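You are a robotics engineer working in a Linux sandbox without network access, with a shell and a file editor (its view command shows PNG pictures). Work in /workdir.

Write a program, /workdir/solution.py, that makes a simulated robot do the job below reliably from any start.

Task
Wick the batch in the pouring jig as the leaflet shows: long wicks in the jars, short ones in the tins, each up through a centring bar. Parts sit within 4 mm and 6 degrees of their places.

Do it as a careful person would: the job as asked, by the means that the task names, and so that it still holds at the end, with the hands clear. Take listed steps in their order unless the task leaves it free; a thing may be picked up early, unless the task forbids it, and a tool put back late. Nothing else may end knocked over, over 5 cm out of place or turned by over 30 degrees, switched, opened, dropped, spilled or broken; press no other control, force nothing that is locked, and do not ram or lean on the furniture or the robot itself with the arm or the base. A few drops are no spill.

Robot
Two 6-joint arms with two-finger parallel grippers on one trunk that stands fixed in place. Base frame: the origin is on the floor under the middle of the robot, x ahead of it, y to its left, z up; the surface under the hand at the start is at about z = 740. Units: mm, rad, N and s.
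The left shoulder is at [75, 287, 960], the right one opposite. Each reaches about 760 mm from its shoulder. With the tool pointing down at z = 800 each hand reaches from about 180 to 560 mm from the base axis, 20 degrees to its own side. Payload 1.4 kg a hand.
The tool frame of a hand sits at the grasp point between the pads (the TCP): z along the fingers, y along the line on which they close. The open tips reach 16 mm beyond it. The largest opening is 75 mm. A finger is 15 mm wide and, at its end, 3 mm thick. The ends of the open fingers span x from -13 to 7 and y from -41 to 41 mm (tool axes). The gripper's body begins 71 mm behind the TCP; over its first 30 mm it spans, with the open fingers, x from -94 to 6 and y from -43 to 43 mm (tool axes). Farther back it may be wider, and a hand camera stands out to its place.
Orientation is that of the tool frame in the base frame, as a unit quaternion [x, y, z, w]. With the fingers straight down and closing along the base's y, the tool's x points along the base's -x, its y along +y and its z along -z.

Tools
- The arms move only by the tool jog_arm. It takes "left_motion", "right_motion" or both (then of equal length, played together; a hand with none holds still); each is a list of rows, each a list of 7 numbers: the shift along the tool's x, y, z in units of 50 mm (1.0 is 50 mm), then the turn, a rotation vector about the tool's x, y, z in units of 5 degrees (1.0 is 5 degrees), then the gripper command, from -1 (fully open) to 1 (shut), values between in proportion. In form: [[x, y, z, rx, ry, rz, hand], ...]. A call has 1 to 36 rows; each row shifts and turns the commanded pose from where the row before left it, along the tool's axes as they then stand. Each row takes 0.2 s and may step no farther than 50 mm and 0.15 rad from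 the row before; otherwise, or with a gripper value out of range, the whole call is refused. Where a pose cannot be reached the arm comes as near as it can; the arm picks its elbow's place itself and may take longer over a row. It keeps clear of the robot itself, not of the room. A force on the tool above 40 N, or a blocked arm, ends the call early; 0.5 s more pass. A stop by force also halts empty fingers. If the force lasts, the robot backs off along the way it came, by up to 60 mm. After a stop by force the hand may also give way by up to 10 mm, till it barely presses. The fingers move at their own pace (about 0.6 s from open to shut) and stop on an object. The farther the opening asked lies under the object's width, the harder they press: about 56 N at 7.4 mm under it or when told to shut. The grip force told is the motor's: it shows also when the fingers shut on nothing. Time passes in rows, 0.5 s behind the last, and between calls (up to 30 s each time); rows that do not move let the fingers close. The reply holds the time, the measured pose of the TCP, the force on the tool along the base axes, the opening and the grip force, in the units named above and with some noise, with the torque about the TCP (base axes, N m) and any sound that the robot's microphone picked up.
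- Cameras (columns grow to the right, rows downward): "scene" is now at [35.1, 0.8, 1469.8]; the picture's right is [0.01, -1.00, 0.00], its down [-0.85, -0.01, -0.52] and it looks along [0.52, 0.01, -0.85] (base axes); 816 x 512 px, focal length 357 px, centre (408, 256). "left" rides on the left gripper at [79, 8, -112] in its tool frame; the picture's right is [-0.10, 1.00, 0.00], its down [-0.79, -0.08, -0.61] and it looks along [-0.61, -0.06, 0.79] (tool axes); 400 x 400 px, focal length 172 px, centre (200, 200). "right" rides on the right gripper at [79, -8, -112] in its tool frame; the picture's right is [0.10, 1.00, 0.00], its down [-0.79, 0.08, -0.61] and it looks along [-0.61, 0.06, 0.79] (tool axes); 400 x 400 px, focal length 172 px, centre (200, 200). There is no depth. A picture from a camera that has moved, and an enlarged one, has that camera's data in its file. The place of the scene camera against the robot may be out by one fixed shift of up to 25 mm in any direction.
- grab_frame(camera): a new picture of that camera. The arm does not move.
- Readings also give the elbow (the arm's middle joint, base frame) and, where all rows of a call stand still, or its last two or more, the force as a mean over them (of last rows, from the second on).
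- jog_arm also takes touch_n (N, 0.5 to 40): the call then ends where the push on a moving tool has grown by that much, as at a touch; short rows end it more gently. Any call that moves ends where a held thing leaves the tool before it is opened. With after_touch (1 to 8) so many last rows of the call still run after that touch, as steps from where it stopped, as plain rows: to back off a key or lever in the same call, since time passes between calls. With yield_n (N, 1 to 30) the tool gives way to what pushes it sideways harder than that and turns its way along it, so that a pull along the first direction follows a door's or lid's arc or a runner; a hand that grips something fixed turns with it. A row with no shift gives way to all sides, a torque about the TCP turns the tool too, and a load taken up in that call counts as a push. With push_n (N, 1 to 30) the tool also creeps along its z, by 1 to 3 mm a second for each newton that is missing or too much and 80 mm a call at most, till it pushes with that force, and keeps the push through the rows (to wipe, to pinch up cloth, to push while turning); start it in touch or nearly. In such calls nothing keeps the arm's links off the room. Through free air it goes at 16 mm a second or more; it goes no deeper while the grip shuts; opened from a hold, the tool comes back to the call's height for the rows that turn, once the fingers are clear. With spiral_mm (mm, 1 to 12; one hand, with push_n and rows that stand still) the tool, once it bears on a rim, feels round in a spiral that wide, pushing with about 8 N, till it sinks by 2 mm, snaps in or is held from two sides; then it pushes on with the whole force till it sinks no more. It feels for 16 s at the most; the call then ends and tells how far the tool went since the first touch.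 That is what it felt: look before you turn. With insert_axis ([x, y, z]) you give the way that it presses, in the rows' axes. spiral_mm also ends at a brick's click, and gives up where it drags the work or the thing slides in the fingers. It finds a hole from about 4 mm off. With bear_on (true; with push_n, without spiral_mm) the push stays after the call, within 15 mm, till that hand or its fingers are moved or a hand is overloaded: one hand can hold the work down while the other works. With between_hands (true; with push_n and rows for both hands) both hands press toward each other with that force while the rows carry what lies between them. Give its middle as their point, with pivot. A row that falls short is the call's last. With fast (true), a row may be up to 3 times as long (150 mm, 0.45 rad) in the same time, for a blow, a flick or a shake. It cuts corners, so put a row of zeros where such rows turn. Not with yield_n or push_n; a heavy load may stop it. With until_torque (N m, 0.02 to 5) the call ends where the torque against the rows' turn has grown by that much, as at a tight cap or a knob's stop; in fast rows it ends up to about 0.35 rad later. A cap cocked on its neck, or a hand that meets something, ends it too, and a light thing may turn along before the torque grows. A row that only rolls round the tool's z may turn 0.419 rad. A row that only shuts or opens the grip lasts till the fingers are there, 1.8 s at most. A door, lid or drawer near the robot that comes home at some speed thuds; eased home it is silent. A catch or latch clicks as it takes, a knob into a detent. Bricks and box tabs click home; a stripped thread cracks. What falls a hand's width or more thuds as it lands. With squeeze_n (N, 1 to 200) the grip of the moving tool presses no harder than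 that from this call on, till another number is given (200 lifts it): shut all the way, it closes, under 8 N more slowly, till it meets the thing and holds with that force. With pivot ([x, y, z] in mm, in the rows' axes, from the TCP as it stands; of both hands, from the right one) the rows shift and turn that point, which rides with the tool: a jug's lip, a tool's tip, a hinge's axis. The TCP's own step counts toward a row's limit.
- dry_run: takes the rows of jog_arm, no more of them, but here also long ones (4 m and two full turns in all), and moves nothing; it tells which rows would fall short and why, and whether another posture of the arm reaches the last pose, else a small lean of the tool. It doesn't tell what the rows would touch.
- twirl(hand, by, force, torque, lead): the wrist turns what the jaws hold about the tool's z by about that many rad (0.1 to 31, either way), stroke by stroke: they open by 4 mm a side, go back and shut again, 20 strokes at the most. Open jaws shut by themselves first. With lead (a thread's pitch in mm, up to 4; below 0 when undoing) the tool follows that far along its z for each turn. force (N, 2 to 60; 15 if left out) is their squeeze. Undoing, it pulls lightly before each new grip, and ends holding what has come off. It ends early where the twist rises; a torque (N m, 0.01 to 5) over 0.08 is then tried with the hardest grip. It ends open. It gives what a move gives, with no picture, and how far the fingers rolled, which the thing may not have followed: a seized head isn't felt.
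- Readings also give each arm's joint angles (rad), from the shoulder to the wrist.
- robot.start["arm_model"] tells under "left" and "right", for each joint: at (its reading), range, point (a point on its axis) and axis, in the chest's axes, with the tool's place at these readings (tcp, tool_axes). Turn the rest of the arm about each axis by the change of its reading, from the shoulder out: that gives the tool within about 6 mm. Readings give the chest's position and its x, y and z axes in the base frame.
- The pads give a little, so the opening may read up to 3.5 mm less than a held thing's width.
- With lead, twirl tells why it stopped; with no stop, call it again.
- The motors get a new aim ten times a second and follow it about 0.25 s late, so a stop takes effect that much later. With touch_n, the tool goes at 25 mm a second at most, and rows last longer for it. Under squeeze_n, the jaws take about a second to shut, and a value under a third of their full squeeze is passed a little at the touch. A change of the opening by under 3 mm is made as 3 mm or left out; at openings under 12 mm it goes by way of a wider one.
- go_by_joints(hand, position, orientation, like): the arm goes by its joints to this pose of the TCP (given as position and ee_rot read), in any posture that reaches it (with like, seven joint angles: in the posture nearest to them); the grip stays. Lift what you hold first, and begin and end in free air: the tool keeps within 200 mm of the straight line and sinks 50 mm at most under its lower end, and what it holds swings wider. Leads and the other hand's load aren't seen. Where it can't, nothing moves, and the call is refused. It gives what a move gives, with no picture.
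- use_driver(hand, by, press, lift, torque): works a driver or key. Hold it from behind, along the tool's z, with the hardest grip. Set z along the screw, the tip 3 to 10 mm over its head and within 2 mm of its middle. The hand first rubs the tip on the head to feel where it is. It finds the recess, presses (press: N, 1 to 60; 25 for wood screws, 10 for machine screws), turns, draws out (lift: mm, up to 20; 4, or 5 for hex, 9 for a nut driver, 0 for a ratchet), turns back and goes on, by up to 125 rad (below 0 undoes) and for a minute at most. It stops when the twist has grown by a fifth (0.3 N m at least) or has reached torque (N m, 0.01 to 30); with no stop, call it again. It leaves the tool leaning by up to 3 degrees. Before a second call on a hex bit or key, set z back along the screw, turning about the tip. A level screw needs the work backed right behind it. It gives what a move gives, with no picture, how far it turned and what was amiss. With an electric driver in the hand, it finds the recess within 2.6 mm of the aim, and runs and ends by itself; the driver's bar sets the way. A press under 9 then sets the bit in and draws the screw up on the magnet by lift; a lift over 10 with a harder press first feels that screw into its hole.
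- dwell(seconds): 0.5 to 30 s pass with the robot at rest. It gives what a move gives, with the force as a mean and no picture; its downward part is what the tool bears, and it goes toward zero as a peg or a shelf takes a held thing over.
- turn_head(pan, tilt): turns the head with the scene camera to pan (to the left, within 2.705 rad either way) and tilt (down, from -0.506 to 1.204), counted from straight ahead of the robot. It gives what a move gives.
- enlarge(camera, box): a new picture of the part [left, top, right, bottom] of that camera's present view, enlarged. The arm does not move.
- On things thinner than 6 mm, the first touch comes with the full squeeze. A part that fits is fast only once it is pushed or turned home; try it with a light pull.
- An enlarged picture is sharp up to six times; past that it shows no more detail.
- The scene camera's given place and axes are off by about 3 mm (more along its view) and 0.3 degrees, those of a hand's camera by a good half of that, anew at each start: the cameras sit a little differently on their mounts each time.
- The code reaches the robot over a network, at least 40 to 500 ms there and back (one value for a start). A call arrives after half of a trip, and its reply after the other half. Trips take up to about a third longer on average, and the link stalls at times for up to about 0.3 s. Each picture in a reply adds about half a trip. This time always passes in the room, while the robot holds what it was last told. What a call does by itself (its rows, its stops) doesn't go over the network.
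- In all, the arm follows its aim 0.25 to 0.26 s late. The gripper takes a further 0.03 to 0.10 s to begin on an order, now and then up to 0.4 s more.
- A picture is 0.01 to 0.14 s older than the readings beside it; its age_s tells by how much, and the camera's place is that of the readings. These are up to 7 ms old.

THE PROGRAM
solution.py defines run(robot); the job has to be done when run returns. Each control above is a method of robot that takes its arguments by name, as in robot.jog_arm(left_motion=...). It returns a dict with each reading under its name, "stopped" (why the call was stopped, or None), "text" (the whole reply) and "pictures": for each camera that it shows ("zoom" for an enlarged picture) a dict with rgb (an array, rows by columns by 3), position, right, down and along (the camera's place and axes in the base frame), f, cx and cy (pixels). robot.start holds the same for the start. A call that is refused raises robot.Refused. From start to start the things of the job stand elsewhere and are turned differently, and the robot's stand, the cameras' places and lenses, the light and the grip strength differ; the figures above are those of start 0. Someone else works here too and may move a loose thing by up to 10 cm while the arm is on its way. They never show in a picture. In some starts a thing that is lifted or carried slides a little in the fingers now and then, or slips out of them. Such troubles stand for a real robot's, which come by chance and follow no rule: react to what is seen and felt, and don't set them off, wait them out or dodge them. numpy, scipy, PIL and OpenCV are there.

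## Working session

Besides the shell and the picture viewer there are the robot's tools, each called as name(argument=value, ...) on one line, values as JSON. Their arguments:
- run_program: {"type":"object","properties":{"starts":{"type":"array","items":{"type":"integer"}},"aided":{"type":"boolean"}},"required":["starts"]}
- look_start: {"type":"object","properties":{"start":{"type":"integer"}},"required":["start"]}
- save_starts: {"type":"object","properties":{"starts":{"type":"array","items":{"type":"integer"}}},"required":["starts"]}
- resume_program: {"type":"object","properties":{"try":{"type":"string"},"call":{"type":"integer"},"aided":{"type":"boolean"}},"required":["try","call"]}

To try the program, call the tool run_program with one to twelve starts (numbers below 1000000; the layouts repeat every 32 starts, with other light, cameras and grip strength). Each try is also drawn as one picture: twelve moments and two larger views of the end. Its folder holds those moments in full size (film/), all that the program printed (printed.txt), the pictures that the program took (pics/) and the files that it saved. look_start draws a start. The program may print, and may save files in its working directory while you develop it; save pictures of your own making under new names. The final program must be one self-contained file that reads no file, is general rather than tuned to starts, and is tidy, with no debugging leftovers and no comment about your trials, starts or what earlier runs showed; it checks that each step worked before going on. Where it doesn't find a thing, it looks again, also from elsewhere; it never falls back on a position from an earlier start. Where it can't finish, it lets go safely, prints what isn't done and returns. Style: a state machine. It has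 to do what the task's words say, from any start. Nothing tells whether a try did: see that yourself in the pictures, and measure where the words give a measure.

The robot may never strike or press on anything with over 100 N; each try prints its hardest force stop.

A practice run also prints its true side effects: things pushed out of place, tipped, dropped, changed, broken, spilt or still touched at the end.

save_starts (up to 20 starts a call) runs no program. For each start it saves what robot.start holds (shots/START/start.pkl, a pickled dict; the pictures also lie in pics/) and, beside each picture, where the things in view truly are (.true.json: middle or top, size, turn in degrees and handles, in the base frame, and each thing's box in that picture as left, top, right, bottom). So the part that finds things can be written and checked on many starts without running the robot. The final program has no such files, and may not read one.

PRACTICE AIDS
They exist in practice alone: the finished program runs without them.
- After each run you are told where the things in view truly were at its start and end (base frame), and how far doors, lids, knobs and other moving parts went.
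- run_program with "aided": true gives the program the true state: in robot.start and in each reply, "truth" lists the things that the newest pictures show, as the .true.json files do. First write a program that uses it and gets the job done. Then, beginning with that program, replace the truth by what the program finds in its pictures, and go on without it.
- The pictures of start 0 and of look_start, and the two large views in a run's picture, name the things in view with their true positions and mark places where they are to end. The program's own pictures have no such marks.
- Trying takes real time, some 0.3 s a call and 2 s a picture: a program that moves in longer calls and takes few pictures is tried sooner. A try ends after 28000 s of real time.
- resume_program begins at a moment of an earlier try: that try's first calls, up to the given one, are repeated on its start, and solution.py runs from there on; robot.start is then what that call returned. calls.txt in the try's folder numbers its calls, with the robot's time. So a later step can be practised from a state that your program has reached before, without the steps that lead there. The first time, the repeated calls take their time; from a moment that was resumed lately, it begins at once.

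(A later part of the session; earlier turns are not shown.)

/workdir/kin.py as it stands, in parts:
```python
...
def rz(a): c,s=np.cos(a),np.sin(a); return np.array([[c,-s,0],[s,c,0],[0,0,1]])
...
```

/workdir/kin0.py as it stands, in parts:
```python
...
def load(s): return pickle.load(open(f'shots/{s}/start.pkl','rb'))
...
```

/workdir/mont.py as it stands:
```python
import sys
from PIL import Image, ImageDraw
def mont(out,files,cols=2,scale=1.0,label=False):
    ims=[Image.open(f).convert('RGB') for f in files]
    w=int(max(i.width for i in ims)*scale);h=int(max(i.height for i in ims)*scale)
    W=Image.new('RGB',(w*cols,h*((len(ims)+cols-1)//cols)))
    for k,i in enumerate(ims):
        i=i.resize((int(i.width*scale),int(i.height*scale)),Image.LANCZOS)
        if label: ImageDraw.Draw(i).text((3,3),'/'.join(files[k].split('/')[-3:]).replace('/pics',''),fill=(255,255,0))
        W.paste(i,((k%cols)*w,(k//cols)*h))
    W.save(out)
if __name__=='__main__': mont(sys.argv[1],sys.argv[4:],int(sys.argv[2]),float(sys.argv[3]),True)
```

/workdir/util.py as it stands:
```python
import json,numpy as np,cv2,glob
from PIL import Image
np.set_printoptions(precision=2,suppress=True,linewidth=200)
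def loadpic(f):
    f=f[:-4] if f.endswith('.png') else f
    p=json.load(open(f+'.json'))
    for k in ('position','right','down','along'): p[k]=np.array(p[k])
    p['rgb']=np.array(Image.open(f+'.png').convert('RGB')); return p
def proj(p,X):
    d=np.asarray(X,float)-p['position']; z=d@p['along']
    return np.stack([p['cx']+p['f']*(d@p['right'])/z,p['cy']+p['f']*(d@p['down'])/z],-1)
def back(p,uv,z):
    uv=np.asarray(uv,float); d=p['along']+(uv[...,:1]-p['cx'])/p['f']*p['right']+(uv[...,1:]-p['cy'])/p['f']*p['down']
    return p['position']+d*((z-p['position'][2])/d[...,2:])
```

run_program(starts=[0,1,2,3,4,5,6,7,8,9,10,11], aided=true)

```text
start 0: the program ran to its end; ended at 47 s after 53 calls; force stops 0; side effects: none; picture: runs/007_start0/film.png
truly, at the start (base frame, mm): amber jar middle [393.0, 210.0, 774.0], turned 167.0 degrees; long wick middle [314.0, -145.0, 789.0], turned -59.0 degrees; low tin middle [627.0, -93.0, 760.0], turned 71.0 degrees; centring bar middle [321.0, 36.0, 748.0], turned 36.0 degrees; amber jar middle [559.0, 133.0, 774.0], turned 13.0 degrees; long wick middle [462.0, -261.0, 789.0], turned -61.0 degrees; centring bar middle [409.0, 28.0, 748.0], turned -95.0 degrees; low tin middle [554.0, -193.0, 760.0], turned 10.0 degrees; short wick middle [456.0, 304.0, 775.0], turned -54.0 degrees; centring bar middle [381.0, -145.0, 748.0], turned -32.0 degrees; amber jar middle [641.0, 35.0, 774.0], turned -105.0 degrees; long wick middle [592.0, -261.0, 789.0], turned -81.0 degrees; centring bar middle [647.0, -242.0, 748.0], turned -79.0 degrees; rotor hub middle [390.0, -490.0, 755.0], turned -90.0 degrees; rotor vane middle [484.0, -472.0, 764.0], turned -90.0 degrees; rotor vane middle [484.0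, -354.0, 764.0], turned 90.0 degrees
truly, at the end (base frame, mm): amber jar middle [393.0, 210.0, 774.0], turned 167.0 degrees; long wick middle [314.0, -145.0, 789.0], turned -59.0 degrees; centring bar middle [598.0, 223.0, 748.0], turned 170.0 degrees; low tin middle [627.0, -93.0, 760.0], turned 71.0 degrees; short wick middle [666.0, 244.0, 775.0], turned 90.0 degrees; centring bar middle [321.0, 36.0, 748.0], turned 36.0 degrees; amber jar middle [559.0, 133.0, 774.0], turned 13.0 degrees; long wick middle [462.0, -261.0, 789.0], turned -61.0 degrees; centring bar middle [409.0, 28.0, 748.0], turned -95.0 degrees; low tin middle [554.0, -193.0, 760.0], turned 10.0 degrees; short wick middle [456.0, 304.0, 775.0], turned -54.0 degrees; centring bar middle [381.0, -145.0, 748.0], turned -32.0 degrees; amber jar middle [641.0, 35.0, 774.0], turned -105.0 degrees; long wick middle [592.0, -261.0, 789.0], turned -81.0 degrees; centring bar middle [647.0, -242.0, 748.0], turned -79.0 degrees; rotor hub middle [390.0, -490.0, 755.0], turned -90.0 degrees

start 1: the program ran to its end; ended at 50 s after 53 calls; force stops 0; side effects: none; picture: runs/007_start1/film.png
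truly, at the start (base frame, mm): amber jar middle [268.0, 158.0, 774.0], turned 178.0 degrees; long wick middle [380.0, -293.0, 789.0], turned -94.0 degrees; centring bar middle [337.0, -30.0, 748.0], turned -22.0 degrees; low tin middle [512.0, -196.0, 760.0], turned 16.0 degrees; short wick middle [328.0, 228.0, 775.0], turned 85.0 degrees; centring bar middle [262.0, 24.0, 748.0], turned 171.0 degrees; amber jar middle [513.0, 187.0, 774.0], turned -52.0 degrees; long wick middle [563.0, -308.0, 789.0], turned -65.0 degrees; centring bar middle [592.0, 62.0, 748.0], turned 5.0 degrees; low tin middle [597.0, -230.0, 760.0], turned -84.0 degrees; short wick middle [533.0, 20.0, 775.0], turned 4.0 degrees; centring bar middle [295.0, -264.0, 748.0], turned -83.0 degrees; amber jar middle [526.0, -71.0, 774.0], turned -90.0 degrees; long wick middle [418.0, -310.0, 789.0], turned -100.0 degrees; centring bar middle [311.0, -107.0, 748.0], turned 68.0 degrees; rotor vane middle [434.0, -404.0, 764.0], turned 90.0 degrees
truly, at the end (base frame, mm): amber jar middle [268.0, 158.0, 774.0], turned 178.0 degrees; long wick middle [380.0, -293.0, 789.0], turned -94.0 degrees; centring bar middle [337.0, -30.0, 748.0], turned -22.0 degrees; low tin middle [512.0, -196.0, 760.0], turned 16.0 degrees; short wick middle [328.0, 228.0, 775.0], turned 85.0 degrees; centring bar middle [262.0, 24.0, 748.0], turned 171.0 degrees; amber jar middle [513.0, 187.0, 774.0], turned -52.0 degrees; long wick middle [563.0, -308.0, 789.0], turned -65.0 degrees; centring bar middle [592.0, 62.0, 748.0], turned 5.0 degrees; low tin middle [597.0, -230.0, 760.0], turned -84.0 degrees; short wick middle [533.0, 20.0, 775.0], turned 4.0 degrees; centring bar middle [295.0, -264.0, 748.0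], turned -83.0 degrees; amber jar middle [526.0, -71.0, 774.0], turned -90.0 degrees; long wick middle [418.0, -310.0, 789.0], turned -100.0 degrees; centring bar middle [311.0, -107.0, 748.0], turned 68.0 degrees; rotor hub middle [340.0, -540.0, 755.0], turned -90.0 degrees

start 2: the program ran to its end; ended at 47 s after 53 calls; force stops 0; side effects: none; picture: runs/007_start2/film.png
truly, at the start (base frame, mm): amber jar middle [234.0, 282.0, 774.0], turned 168.0 degrees; long wick middle [313.0, -283.0, 789.0], turned -84.0 degrees; centring bar middle [248.0, -7.0, 748.0], turned -113.0 degrees; low tin middle [236.0, -146.0, 760.0], turned -133.0 degrees; short wick middle [562.0, 91.0, 775.0], turned -172.0 degrees; centring bar middle [260.0, 109.0, 748.0], turned -83.0 degrees; amber jar middle [533.0, 222.0, 774.0], turned 61.0 degrees; long wick middle [333.0, -244.0, 789.0], turned -80.0 degrees; centring bar middle [329.0, -41.0, 748.0], turned -90.0 degrees; low tin middle [515.0, -169.0, 760.0], turned 87.0 degrees; short wick middle [499.0, 286.0, 775.0], turned -108.0 degrees; centring bar middle [548.0, -66.0, 748.0], turned 104.0 degrees; amber jar middle [475.0, 27.0, 774.0], turned -5.0 degrees; long wick middle [531.0, -248.0, 789.0], turned -71.0 degrees; centring bar middle [232.0, -291.0, 748.0], turned 73.0 degrees; rotor vane middle [384.0, -354.0, 764.0], turned 90.0 degrees
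truly, at the end (base frame, mm): amber jar middle [234.0, 282.0, 774.0], turned 168.0 degrees; long wick middle [313.0, -283.0, 789.0], turned -84.0 degrees; centring bar middle [248.0, -7.0, 748.0], turned -113.0 degrees; low tin middle [236.0, -146.0, 760.0], turned -133.0 degrees; short wick middle [562.0, 91.0, 775.0], turned -172.0 degrees; centring bar middle [260.0, 109.0, 748.0], turned -83.0 degrees; amber jar middle [533.0, 222.0, 774.0], turned 61.0 degrees; long wick middle [333.0, -244.0, 789.0], turned -80.0 degrees; centring bar middle [329.0, -41.0, 748.0], turned -90.0 degrees; low tin middle [515.0, -169.0, 760.0], turned 87.0 degrees; short wick middle [499.0, 286.0, 775.0], turned -108.0 degrees; centring bar middle [548.0, -66.0, 748.0], turned 104.0 degrees; amber jar middle [475.0, 27.0, 774.0], turned -5.0 degrees; long wick middle [531.0, -248.0, 789.0], turned -71.0 degrees; centring bar middle [232.0, -291.0, 748.0], turned 73.0 degrees; rotor hub middle [290.0, -490.0, 755.0], turned -90.0 degrees

start 3: the program ran to its end; ended at 51 s after 53 calls; force stops 0; side effects: none; picture: runs/007_start3/film.png
truly, at the start (base frame, mm): amber jar middle [525.0, 355.0, 774.0], turned 177.0 degrees; long wick middle [377.0, -192.0, 789.0], turned -88.0 degrees; centring bar middle [289.0, 170.0, 748.0], turned 20.0 degrees; low tin middle [615.0, 246.0, 760.0], turned 14.0 degrees; short wick middle [353.0, 225.0, 775.0], turned -60.0 degrees; centring bar middle [582.0, 65.0, 748.0], turned -173.0 degrees; amber jar middle [304.0, 378.0, 774.0], turned 97.0 degrees; long wick middle [384.0, -124.0, 789.0], turned -121.0 degrees; centring bar middle [586.0, 154.0, 748.0], turned -70.0 degrees; low tin middle [615.0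, -91.0, 760.0], turned 108.0 degrees; short wick middle [525.0, 104.0, 775.0], turned -92.0 degrees; centring bar middle [295.0, 46.0, 748.0], turned -32.0 degrees; amber jar middle [518.0, 171.0, 774.0], turned -86.0 degrees; long wick middle [504.0, -83.0, 789.0], turned -90.0 degrees; centring bar middle [272.0, -36.0, 748.0], turned -89.0 degrees; rotor hub middle [340.0, -390.0, 755.0], turned -90.0 degrees
truly, at the end (base frame, mm): amber jar middle [525.0, 355.0, 774.0], turned 177.0 degrees; long wick middle [377.0, -192.0, 789.0], turned -88.0 degrees; centring bar middle [289.0, 170.0, 748.0], turned 20.0 degrees; low tin middle [615.0, 246.0, 760.0], turned 14.0 degrees; short wick middle [353.0, 225.0, 775.0], turned -60.0 degrees; centring bar middle [582.0, 65.0, 748.0], turned -173.0 degrees; amber jar middle [304.0, 378.0, 774.0], turned 97.0 degrees; long wick middle [384.0, -124.0, 789.0], turned -121.0 degrees; centring bar middle [586.0, 154.0, 748.0], turned -70.0 degrees; low tin middle [615.0, -91.0, 760.0], turned 108.0 degrees; short wick middle [525.0, 104.0, 775.0], turned -92.0 degrees; centring bar middle [295.0, 46.0, 748.0], turned -32.0 degrees; amber jar middle [518.0, 171.0, 774.0], turned -86.0 degrees; long wick middle [504.0, -83.0, 789.0], turned -90.0 degrees; centring bar middle [272.0, -36.0, 748.0], turned -89.0 degrees; rotor hub middle [340.0, -390.0, 755.0], turned -90.0 degrees

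start 4: the program ran to its end; ended at 44 s after 53 calls; force stops 0; side effects: none; picture: runs/007_start4/film.png
truly, at the start (base frame, mm): amber jar middle [524.0, 5.0, 774.0], turned 28.0 degrees; long wick middle [307.0, -122.0, 789.0], turned -112.0 degrees; centring bar middle [240.0, 151.0, 748.0], turned 20.0 degrees; low tin middle [466.0, -88.0, 760.0], turned -27.0 degrees; short wick middle [486.0, 165.0, 775.0], turned 159.0 degrees; centring bar middle [237.0, 98.0, 748.0], turned -7.0 degrees; amber jar middle [483.0, 254.0, 774.0], turned 31.0 degrees; long wick middle [290.0, -267.0, 789.0], turned -91.0 degrees; centring bar middle [293.0, 19.0, 748.0], turned -73.0 degrees; low tin middle [558.0, -205.0, 760.0], turned 119.0 degrees; short wick middle [534.0, 324.0, 775.0], turned -69.0 degrees; centring bar middle [251.0, -58.0, 748.0], turned -28.0 degrees; amber jar middle [267.0, 287.0, 774.0], turned 50.0 degrees; long wick middle [448.0, -257.0, 789.0], turned -78.0 degrees; centring bar middle [240.0, -163.0, 748.0], turned -78.0 degrees; leaflet middle [694.0, 99.0, 873.0], turned -94.0 degrees
truly, at the end (base frame, mm): amber jar middle [524.0, 5.0, 774.0], turned 28.0 degrees; long wick middle [307.0, -122.0, 789.0], turned -112.0 degrees; centring bar middle [240.0, 151.0, 748.0], turned 20.0 degrees; low tin middle [466.0, -88.0, 760.0], turned -27.0 degrees; short wick middle [486.0, 165.0, 775.0], turned 159.0 degrees; centring bar middle [237.0, 98.0, 748.0], turned -7.0 degrees; amber jar middle [483.0, 254.0, 774.0], turned 31.0 degrees; long wick middle [290.0, -267.0, 789.0], turned -91.0 degrees; centring bar middle [293.0, 19.0, 748.0], turned -73.0 degrees; low tin middle [558.0, -205.0, 760.0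], turned 119.0 degrees; short wick middle [534.0, 324.0, 775.0], turned -69.0 degrees; centring bar middle [251.0, -58.0, 748.0], turned -28.0 degrees; amber jar middle [267.0, 287.0, 774.0], turned 50.0 degrees; long wick middle [448.0, -257.0, 789.0], turned -78.0 degrees; centring bar middle [240.0, -163.0, 748.0], turned -78.0 degrees; rotor hub middle [290.0, -490.0, 755.0], turned -90.0 degrees

start 5: the program ran to its end; ended at 47 s after 53 calls; force stops 0; side effects: none; picture: runs/007_start5/film.png
truly, at the start (base frame, mm): amber jar middle [512.0, 305.0, 774.0], turned 154.0 degrees; long wick middle [298.0, -115.0, 789.0], turned -103.0 degrees; centring bar middle [335.0, 282.0, 748.0], turned -11.0 degrees; low tin middle [593.0, 24.0, 760.0], turned -90.0 degrees; short wick middle [552.0, 417.0, 775.0], turned -87.0 degrees; centring bar middle [274.0, 210.0, 748.0], turned 121.0 degrees; amber jar middle [334.0, 377.0, 774.0], turned 17.0 degrees; long wick middle [358.0, -144.0, 789.0], turned -53.0 degrees; centring bar middle [340.0, 129.0, 748.0], turned -29.0 degrees; low tin middle [540.0, -61.0, 760.0], turned -82.0 degrees; short wick middle [615.0, 264.0, 775.0], turned -105.0 degrees; centring bar middle [333.0, 45.0, 748.0], turned -12.0 degrees; amber jar middle [516.0, 120.0, 774.0], turned -97.0 degrees; long wick middle [453.0, -165.0, 789.0], turned -87.0 degrees; centring bar middle [338.0, -36.0, 748.0], turned 36.0 degrees; rotor vane middle [434.0, -254.0, 764.0], turned 90.0 degrees
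truly, at the end (base frame, mm): amber jar middle [512.0, 305.0, 774.0], turned 154.0 degrees; long wick middle [298.0, -115.0, 789.0], turned -103.0 degrees; centring bar middle [335.0, 282.0, 748.0], turned -11.0 degrees; low tin middle [593.0, 24.0, 760.0], turned -90.0 degrees; short wick middle [552.0, 417.0, 775.0], turned -87.0 degrees; centring bar middle [274.0, 210.0, 748.0], turned 121.0 degrees; amber jar middle [334.0, 377.0, 774.0], turned 17.0 degrees; long wick middle [358.0, -144.0, 789.0], turned -53.0 degrees; centring bar middle [340.0, 129.0, 748.0], turned -29.0 degrees; low tin middle [540.0, -61.0, 760.0], turned -82.0 degrees; short wick middle [615.0, 264.0, 775.0], turned -105.0 degrees; centring bar middle [333.0, 45.0, 748.0], turned -12.0 degrees; amber jar middle [516.0, 120.0, 774.0], turned -97.0 degrees; long wick middle [453.0, -165.0, 789.0], turned -87.0 degrees; centring bar middle [338.0, -36.0, 748.0], turned 36.0 degrees; rotor hub middle [340.0, -390.0, 755.0], turned -90.0 degrees

start 6: the program ran to its end; ended at 51 s after 53 calls; force stops 0; side effects: none; picture: runs/007_start6/film.png
truly, at the start (base frame, mm): amber jar middle [513.0, 373.0, 774.0], turned -115.0 degrees; long wick middle [372.0, -145.0, 789.0], turned -84.0 degrees; low tin middle [541.0, 65.0, 760.0], turned -123.0 degrees; short wick middle [370.0, 264.0, 775.0], turned -104.0 degrees; centring bar middle [263.0, 255.0, 748.0], turned 106.0 degrees; amber jar middle [541.0, 244.0, 774.0], turned -85.0 degrees; long wick middle [434.0, -92.0, 789.0], turned -76.0 degrees; centring bar middle [335.0, 156.0, 748.0], turned 1.0 degrees; low tin middle [507.0, -18.0, 760.0], turned -9.0 degrees; short wick middle [320.0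, 226.0, 775.0], turned 168.0 degrees; centring bar middle [336.0, 59.0, 748.0], turned 22.0 degrees; amber jar middle [545.0, 170.0, 774.0], turned -90.0 degrees; long wick middle [528.0, -127.0, 789.0], turned -86.0 degrees; centring bar middle [336.0, -42.0, 748.0], turned -155.0 degrees; rotor hub middle [340.0, -340.0, 755.0], turned -90.0 degrees; rotor vane middle [434.0, -322.0, 764.0], turned -90.0 degrees
truly, at the end (base frame, mm): amber jar middle [513.0, 373.0, 774.0], turned -115.0 degrees; long wick middle [372.0, -145.0, 789.0], turned -84.0 degrees; centring bar middle [625.0, 456.0, 748.0], turned 148.0 degrees; low tin middle [541.0, 65.0, 760.0], turned -123.0 degrees; short wick middle [370.0, 264.0, 775.0], turned -104.0 degrees; centring bar middle [263.0, 255.0, 748.0], turned 106.0 degrees; amber jar middle [541.0, 244.0, 774.0], turned -85.0 degrees; long wick middle [434.0, -92.0, 789.0], turned -76.0 degrees; centring bar middle [335.0, 156.0, 748.0], turned 1.0 degrees; low tin middle [507.0, -18.0, 760.0], turned -9.0 degrees; short wick middle [320.0, 226.0, 775.0], turned 168.0 degrees; centring bar middle [336.0, 59.0, 748.0], turned 22.0 degrees; amber jar middle [545.0, 170.0, 774.0], turned -90.0 degrees; long wick middle [528.0, -127.0, 789.0], turned -86.0 degrees; centring bar middle [336.0, -42.0, 748.0], turned -155.0 degrees; wax fir tree middle [365.0, -645.0, 768.0], turned -90.0 degrees

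start 7: the program ran to its end; ended at 45 s after 53 calls; force stops 0; side effects: none; picture: runs/007_start7/film.png
truly, at the start (base frame, mm): amber jar middle [557.0, 249.0, 774.0], turned -171.0 degrees; long wick middle [285.0, -209.0, 789.0], turned -67.0 degrees; centring bar middle [300.0, 292.0, 748.0], turned -93.0 degrees; low tin middle [555.0, 126.0, 760.0], turned 177.0 degrees; short wick middle [472.0, 104.0, 775.0], turned 33.0 degrees; centring bar middle [464.0, 225.0, 748.0], turned -49.0 degrees; amber jar middle [408.0, 326.0, 774.0], turned -152.0 degrees; long wick middle [359.0, -219.0, 789.0], turned -63.0 degrees; centring bar middle [286.0, 118.0, 748.0], turned 83.0 degrees; low tin middle [497.0, -113.0, 760.0], turned 12.0 degrees; short wick middle [254.0, 246.0, 775.0], turned -166.0 degrees; centring bar middle [257.0, -89.0, 748.0], turned -116.0 degrees; amber jar middle [547.0, 40.0, 774.0], turned 149.0 degrees; long wick middle [368.0, -175.0, 789.0], turned -118.0 degrees; centring bar middle [567.0, -198.0, 748.0], turned -97.0 degrees; rotor vane middle [384.0, -304.0, 764.0], turned 90.0 degrees
truly, at the end (base frame, mm): amber jar middle [557.0, 249.0, 774.0], turned -171.0 degrees; long wick middle [285.0, -209.0, 789.0], turned -67.0 degrees; centring bar middle [300.0, 292.0, 748.0], turned -93.0 degrees; low tin middle [555.0, 126.0, 760.0], turned 177.0 degrees; short wick middle [472.0, 104.0, 775.0], turned 33.0 degrees; centring bar middle [464.0, 225.0, 748.0], turned -49.0 degrees; amber jar middle [408.0, 326.0, 774.0], turned -152.0 degrees; long wick middle [359.0, -219.0, 789.0], turned -63.0 degrees; centring bar middle [286.0, 118.0, 748.0], turned 83.0 degrees; low tin middle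 [497.0, -113.0, 760.0], turned 12.0 degrees; short wick middle [254.0, 246.0, 775.0], turned -166.0 degrees; centring bar middle [257.0, -89.0, 748.0], turned -116.0 degrees; amber jar middle [547.0, 40.0, 774.0], turned 149.0 degrees; long wick middle [368.0, -175.0, 789.0], turned -118.0 degrees; centring bar middle [567.0, -198.0, 748.0], turned -97.0 degrees; rotor hub middle [290.0, -440.0, 755.0], turned -90.0 degrees

start 8: the program ran to its end; ended at 62 s after 53 calls; force stops 0; side effects: none; picture: runs/007_start8/film.png
truly, at the start (base frame, mm): amber jar middle [436.0, 397.0, 774.0], turned 165.0 degrees; long wick middle [231.0, -111.0, 789.0], turned -89.0 degrees; centring bar middle [348.0, 256.0, 748.0], turned 162.0 degrees; low tin middle [545.0, 32.0, 760.0], turned 149.0 degrees; short wick middle [241.0, 304.0, 775.0], turned -75.0 degrees; centring bar middle [322.0, 172.0, 748.0], turned -11.0 degrees; amber jar middle [508.0, 139.0, 774.0], turned -67.0 degrees; long wick middle [380.0, -190.0, 789.0], turned -68.0 degrees; centring bar middle [287.0, 58.0, 748.0], turned 139.0 degrees; low tin middle [253.0, -179.0, 760.0], turned -93.0 degrees; short wick middle [513.0, 240.0, 775.0], turned 19.0 degrees; centring bar middle [569.0, -83.0, 748.0], turned -166.0 degrees; amber jar middle [600.0, 142.0, 774.0], turned -19.0 degrees; long wick middle [569.0, -209.0, 789.0], turned -88.0 degrees; centring bar middle [341.0, -42.0, 748.0], turned -99.0 degrees; rotor vane middle [434.0, -304.0, 764.0], turned 90.0 degrees
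truly, at the end (base frame, mm): amber jar middle [436.0, 397.0, 774.0], turned 165.0 degrees; long wick middle [231.0, -111.0, 789.0], turned -89.0 degrees; centring bar middle [348.0, 256.0, 748.0], turned 162.0 degrees; low tin middle [545.0, 32.0, 760.0], turned 149.0 degrees; short wick middle [241.0, 304.0, 775.0], turned -75.0 degrees; centring bar middle [322.0, 172.0, 748.0], turned -11.0 degrees; amber jar middle [508.0, 139.0, 774.0], turned -67.0 degrees; long wick middle [380.0, -190.0, 789.0], turned -68.0 degrees; centring bar middle [287.0, 58.0, 748.0], turned 139.0 degrees; low tin middle [253.0, -179.0, 760.0], turned -93.0 degrees; short wick middle [513.0, 240.0, 775.0], turned 19.0 degrees; centring bar middle [569.0, -83.0, 748.0], turned -166.0 degrees; amber jar middle [600.0, 142.0, 774.0], turned -19.0 degrees; long wick middle [569.0, -209.0, 789.0], turned -88.0 degrees; centring bar middle [341.0, -42.0, 748.0], turned -99.0 degrees; rotor hub middle [340.0, -440.0, 755.0], turned -90.0 degrees

start 9: the program ran to its end; ended at 59 s after 53 calls; force stops 0; side effects: none; picture: runs/007_start9/film.png
truly, at the start (base frame, mm): amber jar middle [547.0, 186.0, 774.0], turned 57.0 degrees; long wick middle [340.0, -322.0, 789.0], turned -122.0 degrees; centring bar middle [358.0, 188.0, 748.0], turned 74.0 degrees; low tin middle [530.0, -145.0, 760.0], turned 158.0 degrees; short wick middle [575.0, 37.0, 775.0], turned -110.0 degrees; centring bar middle [248.0, 39.0, 748.0], turned -133.0 degrees; amber jar middle [494.0, 40.0, 774.0], turned -63.0 degrees; long wick middle [415.0, -371.0, 789.0], turned -129.0 degrees; centring bar middle [280.0, -86.0, 748.0], turned -21.0 degrees; low tin middle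 [474.0, -253.0, 760.0], turned 69.0 degrees; short wick middle [220.0, 210.0, 775.0], turned -26.0 degrees; centring bar middle [215.0, -458.0, 748.0], turned 142.0 degrees; amber jar middle [475.0, -40.0, 774.0], turned 1.0 degrees; long wick middle [459.0, -359.0, 789.0], turned -113.0 degrees; centring bar middle [283.0, -247.0, 748.0], turned -144.0 degrees; rotor vane middle [384.0, -454.0, 764.0], turned 90.0 degrees
truly, at the end (base frame, mm): amber jar middle [547.0, 186.0, 774.0], turned 57.0 degrees; long wick middle [340.0, -322.0, 789.0], turned -122.0 degrees; centring bar middle [358.0, 188.0, 748.0], turned 74.0 degrees; low tin middle [530.0, -145.0, 760.0], turned 158.0 degrees; short wick middle [575.0, 37.0, 775.0], turned -110.0 degrees; centring bar middle [248.0, 39.0, 748.0], turned -133.0 degrees; amber jar middle [494.0, 40.0, 774.0], turned -63.0 degrees; long wick middle [415.0, -371.0, 789.0], turned -129.0 degrees; centring bar middle [280.0, -86.0, 748.0], turned -21.0 degrees; low tin middle [474.0, -253.0, 760.0], turned 69.0 degrees; short wick middle [220.0, 210.0, 775.0], turned -26.0 degrees; centring bar middle [215.0, -458.0, 748.0], turned 142.0 degrees; amber jar middle [475.0, -40.0, 774.0], turned 1.0 degrees; long wick middle [459.0, -359.0, 789.0], turned -113.0 degrees; centring bar middle [283.0, -247.0, 748.0], turned -144.0 degrees; rotor hub middle [290.0, -590.0, 755.0], turned -90.0 degrees

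start 10: the program ran to its end; ended at 44 s after 53 calls; force stops 0; side effects: none; picture: runs/007_start10/film.png
truly, at the start (base frame, mm): amber jar middle [271.0, 413.0, 774.0], turned -131.0 degrees; long wick middle [311.0, -120.0, 789.0], turned -66.0 degrees; centring bar middle [587.0, 270.0, 748.0], turned 96.0 degrees; low tin middle [463.0, 276.0, 760.0], turned 178.0 degrees; short wick middle [467.0, 184.0, 775.0], turned 78.0 degrees; centring bar middle [254.0, 67.0, 748.0], turned 10.0 degrees; amber jar middle [305.0, 283.0, 774.0], turned -50.0 degrees; long wick middle [424.0, -130.0, 789.0], turned -100.0 degrees; centring bar middle [466.0, 107.0, 748.0], turned -143.0 degrees; low tin middle [538.0, -20.0, 760.0], turned -52.0 degrees; short wick middle [511.0, 186.0, 775.0], turned 165.0 degrees; centring bar middle [276.0, -235.0, 748.0], turned -4.0 degrees; amber jar middle [469.0, 379.0, 774.0], turned -56.0 degrees; long wick middle [569.0, -147.0, 789.0], turned -59.0 degrees; centring bar middle [303.0, -46.0, 748.0], turned 113.0 degrees; rotor vane middle [384.0, -372.0, 764.0], turned -90.0 degrees
truly, at the end (base frame, mm): amber jar middle [271.0, 413.0, 774.0], turned -131.0 degrees; long wick middle [311.0, -120.0, 789.0], turned -66.0 degrees; centring bar middle [587.0, 270.0, 748.0], turned 96.0 degrees; low tin middle [463.0, 276.0, 760.0], turned 178.0 degrees; short wick middle [467.0, 184.0, 775.0], turned 78.0 degrees; centring bar middle [254.0, 67.0, 748.0], turned 10.0 degrees; amber jar middle [305.0, 283.0, 774.0], turned -50.0 degrees; long wick middle [424.0, -130.0, 789.0], turned -100.0 degrees; centring bar middle [466.0, 107.0, 748.0], turned -143.0 degrees; low tin middle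 [538.0, -20.0, 760.0], turned -52.0 degrees; short wick middle [511.0, 186.0, 775.0], turned 165.0 degrees; centring bar middle [276.0, -235.0, 748.0], turned -4.0 degrees; amber jar middle [469.0, 379.0, 774.0], turned -56.0 degrees; long wick middle [569.0, -147.0, 789.0], turned -59.0 degrees; centring bar middle [303.0, -46.0, 748.0], turned 113.0 degrees; rotor hub middle [290.0, -390.0, 755.0], turned -90.0 degrees

start 11: the program ran to its end; ended at 54 s after 53 calls; force stops 0; side effects: none; picture: runs/007_start11/film.png
truly, at the start (base frame, mm): amber jar middle [513.0, 253.0, 774.0], turned 34.0 degrees; long wick middle [385.0, -100.0, 789.0], turned -89.0 degrees; centring bar middle [283.0, 268.0, 748.0], turned 123.0 degrees; low tin middle [521.0, -12.0, 760.0], turned 45.0 degrees; short wick middle [481.0, 402.0, 775.0], turned 90.0 degrees; centring bar middle [348.0, 374.0, 748.0], turned -90.0 degrees; amber jar middle [602.0, 273.0, 774.0], turned 112.0 degrees; long wick middle [338.0, -116.0, 789.0], turned -76.0 degrees; centring bar middle [293.0, 80.0, 748.0], turned -14.0 degrees; low tin middle [587.0, -126.0, 760.0], turned -105.0 degrees; short wick middle [294.0, 352.0, 775.0], turned -119.0 degrees; centring bar middle [257.0, 155.0, 748.0], turned 10.0 degrees; amber jar middle [540.0, 155.0, 774.0], turned -79.0 degrees; long wick middle [469.0, -162.0, 789.0], turned -71.0 degrees; centring bar middle [333.0, -40.0, 748.0], turned -159.0 degrees; rotor hub middle [340.0, -390.0, 755.0], turned -90.0 degrees
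truly, at the end (base frame, mm): amber jar middle [513.0, 253.0, 774.0], turned 34.0 degrees; long wick middle [385.0, -100.0, 789.0], turned -89.0 degrees; centring bar middle [283.0, 268.0, 748.0], turned 123.0 degrees; low tin middle [521.0, -12.0, 760.0], turned 45.0 degrees; short wick middle [481.0, 402.0, 775.0], turned 90.0 degrees; centring bar middle [348.0, 374.0, 748.0], turned -90.0 degrees; amber jar middle [602.0, 273.0, 774.0], turned 112.0 degrees; long wick middle [338.0, -116.0, 789.0], turned -76.0 degrees; centring bar middle [293.0, 80.0, 748.0], turned -14.0 degrees; low tin middle [587.0, -126.0, 760.0], turned -105.0 degrees; short wick middle [294.0, 352.0, 775.0], turned -119.0 degrees; centring bar middle [257.0, 155.0, 748.0], turned 10.0 degrees; amber jar middle [540.0, 155.0, 774.0], turned -79.0 degrees; long wick middle [469.0, -162.0, 789.0], turned -71.0 degrees; centring bar middle [333.0, -40.0, 748.0], turned -159.0 degrees; rotor hub middle [340.0, -390.0, 755.0], turned -90.0 degrees
```

```bash
cd /workdir
python3 mont.py v/a.png 3 0.66 $(for i in 0 1 2 3 4 5 6 7 8 9 10 11; do echo runs/007_start$i/pics/005_zoom.png; done)
```

```text
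Traceback (most recent call last):
  File "/workdir/mont.py", line 12, in <module>
    if __name__=='__main__': mont(sys.argv[1],sys.argv[4:],int(sys.argv[2]),float(sys.argv[3]),True)
                             ~~~~^^^^^^^^^^^^^^^^^^^^^^^^^^^^^^^^^^^^^^^^^^^^^^^^^^^^^^^^^^^^^^^^^^^
  File "/workdir/mont.py", line 4, in mont
    ims=[Image.open(f).convert('RGB') for f in files]
         ~~~~~~~~~~^^^
    fp = builtins.open(filename, "rb")
FileNotFoundError: [Errno 2] No such file or directory: 'runs/007_start1/pics/005_zoom.png'
```

View /workdir/v/a.png

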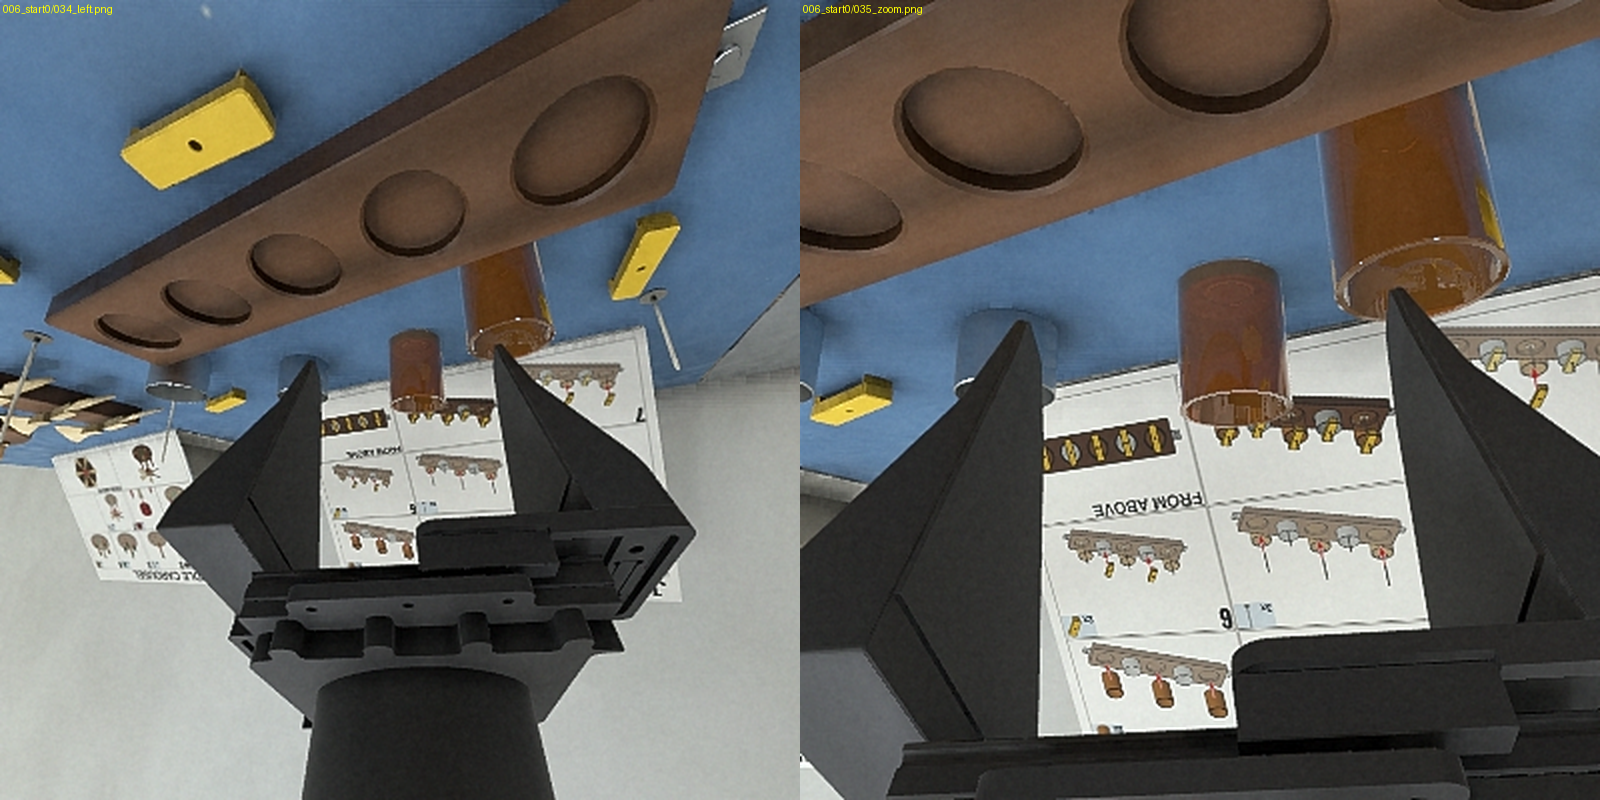

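```bash
cd /workdir; for i in 0 1 2 11; do ls runs/007_start$i runs/007_start$i/pics | tr '\n' ' '; echo; done; du -sh runs/007*; df -h . | tail -1
```

```text
runs/007_start0: cal.pkl calls.txt film film.png pics printed.txt solution.py truth.json  runs/007_start0/pics: 000_left.json 000_left.png 000_right.json 000_right.png 000_scene.json 000_scene.png 004_scene.json 004_scene.png 005_zoom.json 005_zoom.png 006_zoom.json 006_zoom.png 007_zoom.json 007_zoom.png 008_zoom.json 008_zoom.png 009_zoom.json 009_zoom.png 012_left.json 012_left.png 016_left.json 016_left.png 019_left.json 019_left.png 023_left.json 023_left.png 026_left.json 026_left.png 030_left.json 030_left.png 033_left.json 033_left.png 038_right.json 038_right.png 042_right.json 042_right.png 045_right.json 045_right.png 048_right.json 048_right.png 052_right.json 052_right.png 055_right.json 055_right.png 059_right.json 059_right.png 
runs/007_start1: cal.pkl calls.txt film film.png pics printed.txt solution.py truth.json  runs/007_start1/pics: 000_left.json 000_left.png 000_right.json 000_right.png 000_scene.json 000_scene.png 005_scene.json 005_scene.png 006_zoom.json 006_zoom.png 007_zoom.json 007_zoom.png 008_zoom.json 008_zoom.png 009_zoom.json 009_zoom.png 010_zoom.json 010_zoom.png 013_left.json 013_left.png 017_left.json 017_left.png 020_left.json 020_left.png 024_left.json 024_left.png 027_left.json 027_left.png 031_left.json 031_left.png 034_left.json 034_left.png 039_right.json 039_right.png 043_right.json 043_right.png 046_right.json 046_right.png 050_right.json 050_right.png 053_right.json 053_right.png 057_right.json 057_right.png 060_right.json 060_right.png 
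runs/007_start2: cal.pkl calls.txt film film.png pics printed.txt solution.py truth.json  runs/007_start2/pics: 000_left.json 000_left.png 000_right.json 000_right.png 000_scene.json 000_scene.png 005_scene.json 005_scene.png 006_zoom.json 006_zoom.png 007_zoom.json 007_zoom.png 008_zoom.json 008_zoom.png 009_zoom.json 009_zoom.png 010_zoom.json 010_zoom.png 013_left.json 013_left.png 017_left.json 017_left.png 020_left.json 020_left.png 024_left.json 024_left.png 027_left.json 027_left.png 031_left.json 031_left.png 034_left.json 034_left.png 039_right.json 039_right.png 042_right.json 042_right.png 046_right.json 046_right.png 049_right.json 049_right.png 052_right.json 052_right.png 056_right.json 056_right.png 060_right.json 060_right.png 
runs/007_start11: cal.pkl calls.txt film film.png pics printed.txt solution.py truth.json  runs/007_start11/pics: 000_left.json 000_left.png 000_right.json 000_right.png 000_scene.json 000_scene.png 004_scene.json 004_scene.png 005_zoom.json 005_zoom.png 006_zoom.json 006_zoom.png 007_zoom.json 007_zoom.png 008_zoom.json 008_zoom.png 009_zoom.json 009_zoom.png 013_left.json 013_left.png 016_left.json 016_left.png 020_left.json 020_left.png 023_left.json 023_left.png 027_left.json 027_left.png 030_left.json 030_left.png 034_left.json 034_left.png 039_right.json 039_right.png 042_right.json 042_right.png 046_right.json 046_right.png 049_right.json 049_right.png 053_right.json 053_right.png 056_right.json 056_right.png 060_right.json 060_right.png 
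18M	runs/007_start0
18M	runs/007_start1
18M	runs/007_start10
18M	runs/007_start11
18M	runs/007_start2
18M	runs/007_start3
18M	runs/007_start4
18M	runs/007_start5
18M	runs/007_start6
18M	runs/007_start7
18M	runs/007_start8
18M	runs/007_start9
/dev/vda        252G  1.7G   80G   3% /
```

```bash
cd /workdir; python3 mont.py v/a.png 3 0.66 $(for i in 0 1 2 3 4 5 6 7 8 9 10 11; do ls runs/007_start$i/pics/*_zoom.png | head -1; done)
```

```text
(no output)
```

View /workdir/v/a.png

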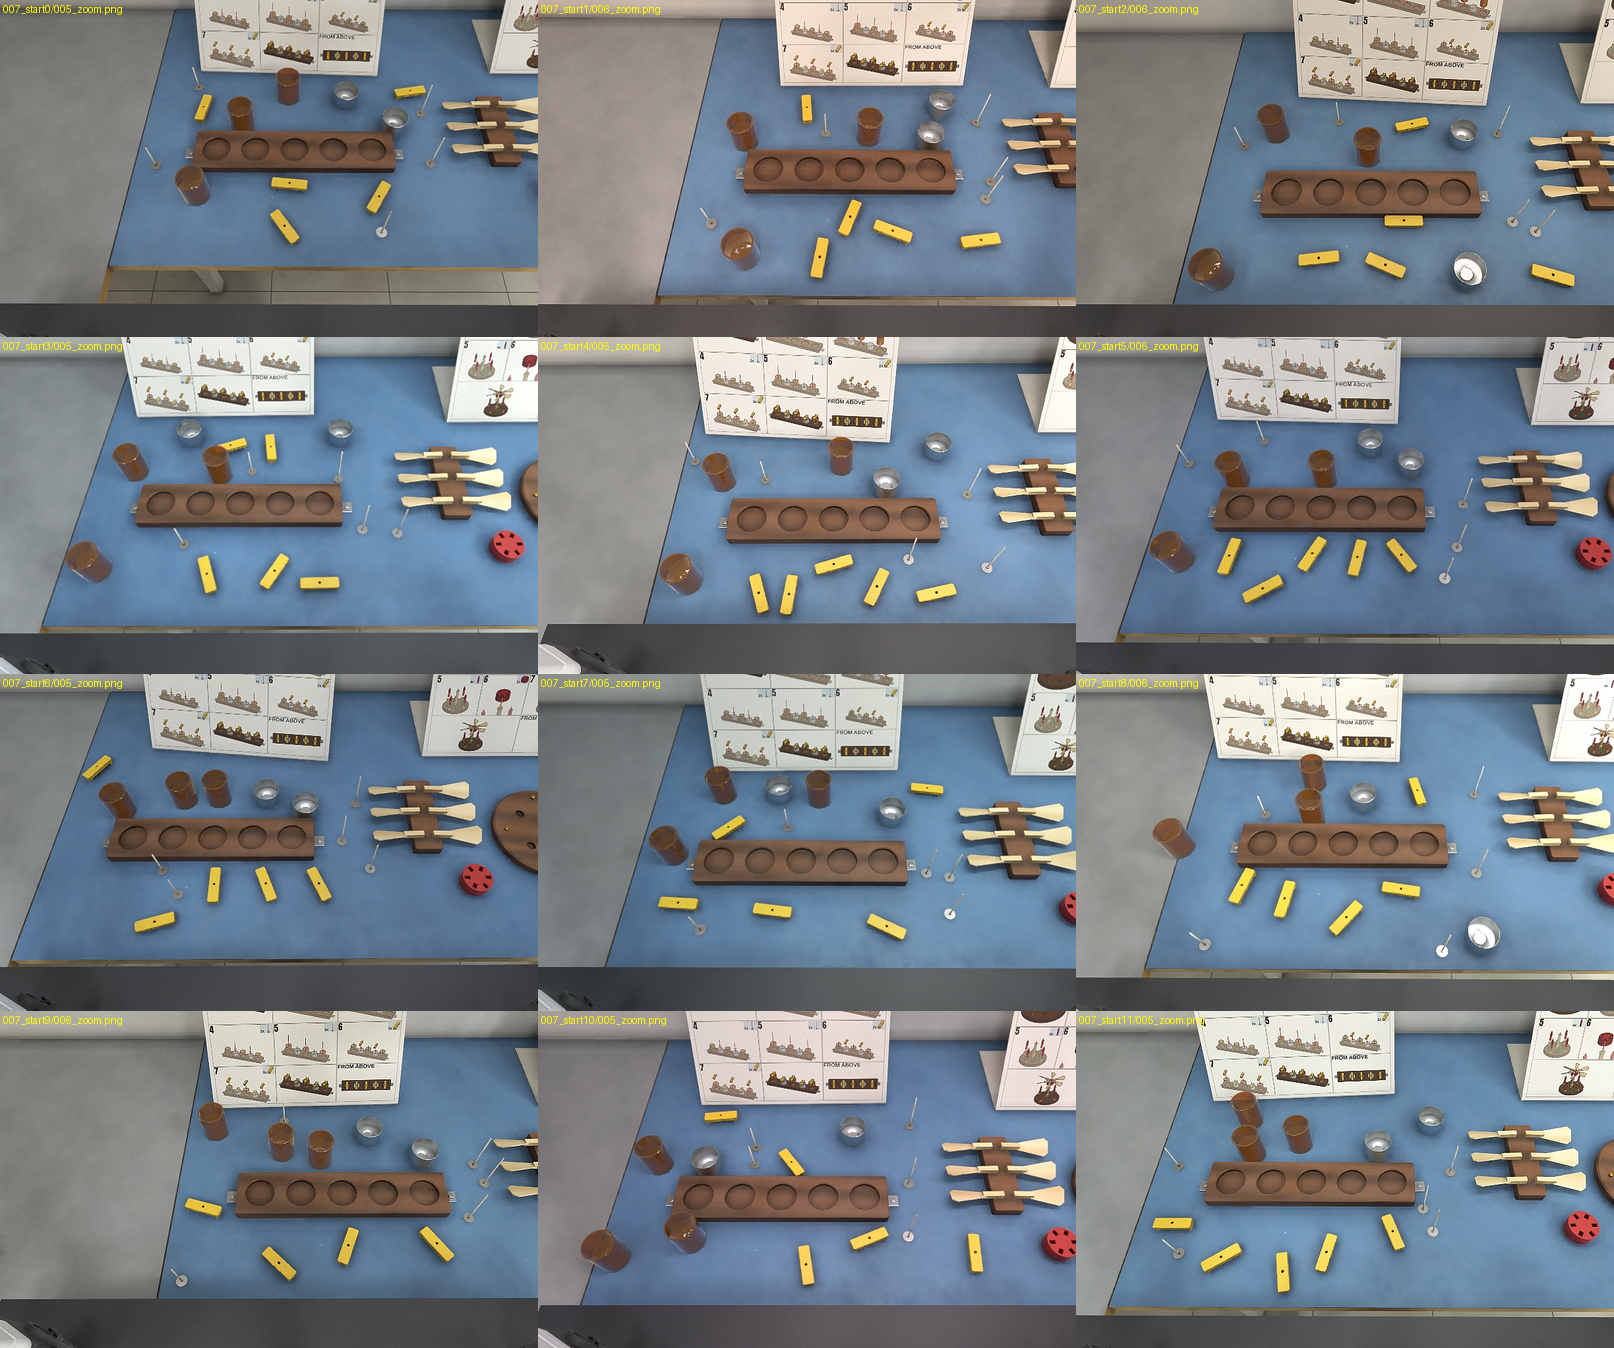

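```bash
cd /workdir; cat > vis0.py <<'EOF'
import numpy as np,cv2,pickle,json,glob
from scipy.spatial.transform import Rotation as Rot
from scipy.optimize import least_squares
from util import *
from kin import *
def camR(p): return np.stack([p['right'],p['down'],p['along']],1)
def moved(p,x,c=None):
    """camera moved by x=(t,rotvec) about c"""
    c=p['position'] if c is None else c
    D=Rot.from_rotvec(x[3:6]).as_matrix(); q=dict(p); q['position']=c+D@(p['position']-c)+x[:3]
    for k in ('right','down','along'): q[k]=D@p[k]
    return q
def prep(p):
    im=np.log(p['rgb'].astype(np.float32)+12); p['log']=cv2.GaussianBlur(im,(0,0),0.7); return p
def samp(im,uv):
    s=uv.shape[:-1]; m=(uv.reshape(1,-1,2)-0.5).astype(np.float32)
    n=m.shape[1]; k=(n+999)//1000; M=np.zeros((k*1000,2),np.float32); M[:n]=m[0]
    o=cv2.remap(im,M.reshape(k,1000,2),None,cv2.INTER_LINEAR,borderMode=cv2.BORDER_REPLICATE).reshape(k*1000,-1)[:n]
    return o.reshape(*s,-1)
def normals(p,X,T):
    u=proj(p,X); t=proj(p,X+0.1*T)-u; t/=np.linalg.norm(t,axis=1,keepdims=True)+1e-9
    return u,np.stack([-t[:,1],t[:,0]],1),t
def search(p,X,T,L):
    u,n,t=normals(p,X,T); s=np.arange(-L-1,L+1.01,0.5)
    P=sum(samp(p['log'],u[:,None]+s[None,:,None]*n[:,None]+k*t[:,None]) for k in (-1,0,1))/3
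    G=np.linalg.norm(P[:,2:]-P[:,:-2],axis=2); s=s[1:-1]
    W=G[:,1:-1]*np.exp(-0.5*(s[1:-1]/(L*0.8))**2)*((G[:,1:-1]>=G[:,2:])&(G[:,1:-1]>=G[:,:-2]))
    k=W.argmax(1)+1; i=np.arange(len(u)); a,b,c=G[i,k-1],G[i,k],G[i,k+1]
    d=s[k]+0.5*0.5*(a-c)/np.minimum(a-2*b+c,-1e-6)
    H,Wd=p['rgb'].shape[:2]
    ok=(W.max(1)>0.04)&(u[:,0]>3)&(u[:,0]<Wd-3)&(u[:,1]>3)&(u[:,1]<H-3)&((X-p['position'])@p['along']>10)
    return u+d[:,None]*n,n,ok
def circle(c,r,n=40):
    a=np.arange(n)*2*np.pi/n; N=np.stack([np.cos(a),np.sin(a),0*a],1)
    return np.asarray(c)+r*N,np.stack([-N[:,1],N[:,0],0*a],1),N
def seg(a,b,n):
    a=np.array(a,float);b=np.array(b,float);t=(np.arange(n)+.5)/n
    return a+t[:,None]*(b-a),np.tile((b-a)/np.linalg.norm(b-a),(n,1))
def draw(p,X,scale=2,col=(0,255,0),im=None):
    if im is None: im=cv2.resize(p['rgb'],None,fx=scale,fy=scale,interpolation=cv2.INTER_CUBIC)
    X=X[(X-p['position'])@p['along']>10]
    for u in proj(p,X)*scale:
        if abs(u).max()<5000: cv2.circle(im,(int(u[0]),int(u[1])),1,col,-1)
    return im
def save(f,ims,cols):
    h=max(i.shape[0] for i in ims);w=max(i.shape[1] for i in ims)
    W=np.zeros((h*((len(ims)+cols-1)//cols),w*cols,3),np.uint8)
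    for k,i in enumerate(ims): W[k//cols*h:k//cols*h+i.shape[0],k%cols*w:k%cols*w+i.shape[1]]=i
    Image.fromarray(W).save(f)
def things(s):
    T={}
    for L in json.load(open(f'runs/007_start{s}/truth.json')):
        for t in L or []: T[(t['name'],tuple(t['centre']))]=t
    return list(T.values())
def zooms(s): return [prep(loadpic(f)) for f in sorted(glob.glob(f'runs/007_start{s}/pics/*_zoom.png'))]
EOF
cat > c1.py <<'EOF'
from vis0 import *
# calibrate the head camera on the truth: holes of bars, rims, wick stems
def model(p,T):
    Xs=[];Ts=[]
    for t in T:
        c=np.array(t['centre']);top=t['foot_top_z'][1]
        if t['name']=='low tin': X,D,_=circle([c[0],c[1],top],26.7,30)
        elif t['name']=='centring bar':
            R=rz(np.radians(t['yaw']));Xs_=[];Ds=[]
            for a,b,n in (((-30,10,0),(30,10,0),10),((30,-10,0),(-30,-10,0),10),((35,6,0),(35,-6,0),3),((-35,-6,0),(-35,6,0),3)):
                X,D=seg(a,b,n);X=X@R.T+[c[0],c[1],top-0.7];D=D@R.T
                N=np.stack([-D[:,1],D[:,0],0*D[:,0]],1)
                if N[0]@(p['position']-X[0])<0: Xs_.append(X);Ds.append(D)
            X,D,_=circle([c[0],c[1],top],3,10);Xs_.append(X);Ds.append(D)
            X=np.vstack(Xs_);D=np.vstack(Ds)
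        elif 'wick' in t['name']:
            X,D,_=circle([c[0],c[1],741],10,24)
        else: continue
        Xs.append(X);Ts.append(D)
    return np.vstack(Xs),np.vstack(Ts)
def calib(s):
    Z=zooms(s)[1:];T=things(s);x=np.zeros(6)
    best=(-1,0)
    M=[model(p,T) for p in Z]
    for dx in range(-14,15,2):
        for dy in range(-14,15,2):
            sc=0
            for p,(X,D) in zip(Z,M):
                u,n,t=normals(p,X+[dx,dy,0],D); sc+=np.minimum(np.linalg.norm(samp(p['log'],u+1.5*n)-samp(p['log'],u-1.5*n),axis=1),.5).sum()
            if sc>best[0]: best=(sc,dx,dy)
    x[:2]=-best[1],-best[2]
    for L in (4,3,2,2):
        O=[search(moved(p,x),X,D,L) for p,(X,D) in zip(Z,M)]
        f=lambda x: np.concatenate([(((proj(moved(p,x),X)-m)*n).sum(1))[ok] for p,(X,D),(m,n,ok) in zip(Z,M,O)])
        r=least_squares(f,x,loss='cauchy',f_scale=.6,x_scale=[1,1,1,.001,.001,.001]);x=r.x
    return x,np.median(abs(r.fun))
if __name__=='__main__':
    C={}
    for s in range(12):
        x,e=calib(s);C[s]=x;print(s,x[:3],np.degrees(x[3:]),round(e,2))
    pickle.dump(C,open('scal.pkl','wb'))
EOF
python3 c1.py
```

```text
0 [ 6.86  2.45 -9.8 ] [ 0.01 -0.17  0.23] 0.45
1 [ 9.28 -9.48  4.94] [-0.11  0.71 -0.04] 0.39
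2 [ 9.04 -7.77  2.41] [1.02 0.65 0.69] 0.36
3 [-9.16 -0.61 -9.72] [-0.19 -0.54 -0.12] 0.46
4 [6.09 3.47 5.38] [-0.14  0.77 -0.28] 0.56
5 [ 13.17   4.32 -15.01] [0.17 0.01 0.17] 0.39
6 [-13.5  -14.78  -8.46] [ 0.46 -0.32 -0.15] 0.46
7 [-12.38  -6.03 -10.69] [-0.03 -0.57  0.18] 0.38
8 [ 13.02   3.8  -12.18] [-0.24  0.24  0.14] 0.57
9 [-28.73   2.96 -15.13] [-0.44 -1.24  0.15] 0.34
10 [ 1.01 12.27  6.92] [-0.51  1.08 -0.18] 0.53
11 [  2.64 -10.   -14.  ] [-0.16 -0.68  0.03] 0.39
```

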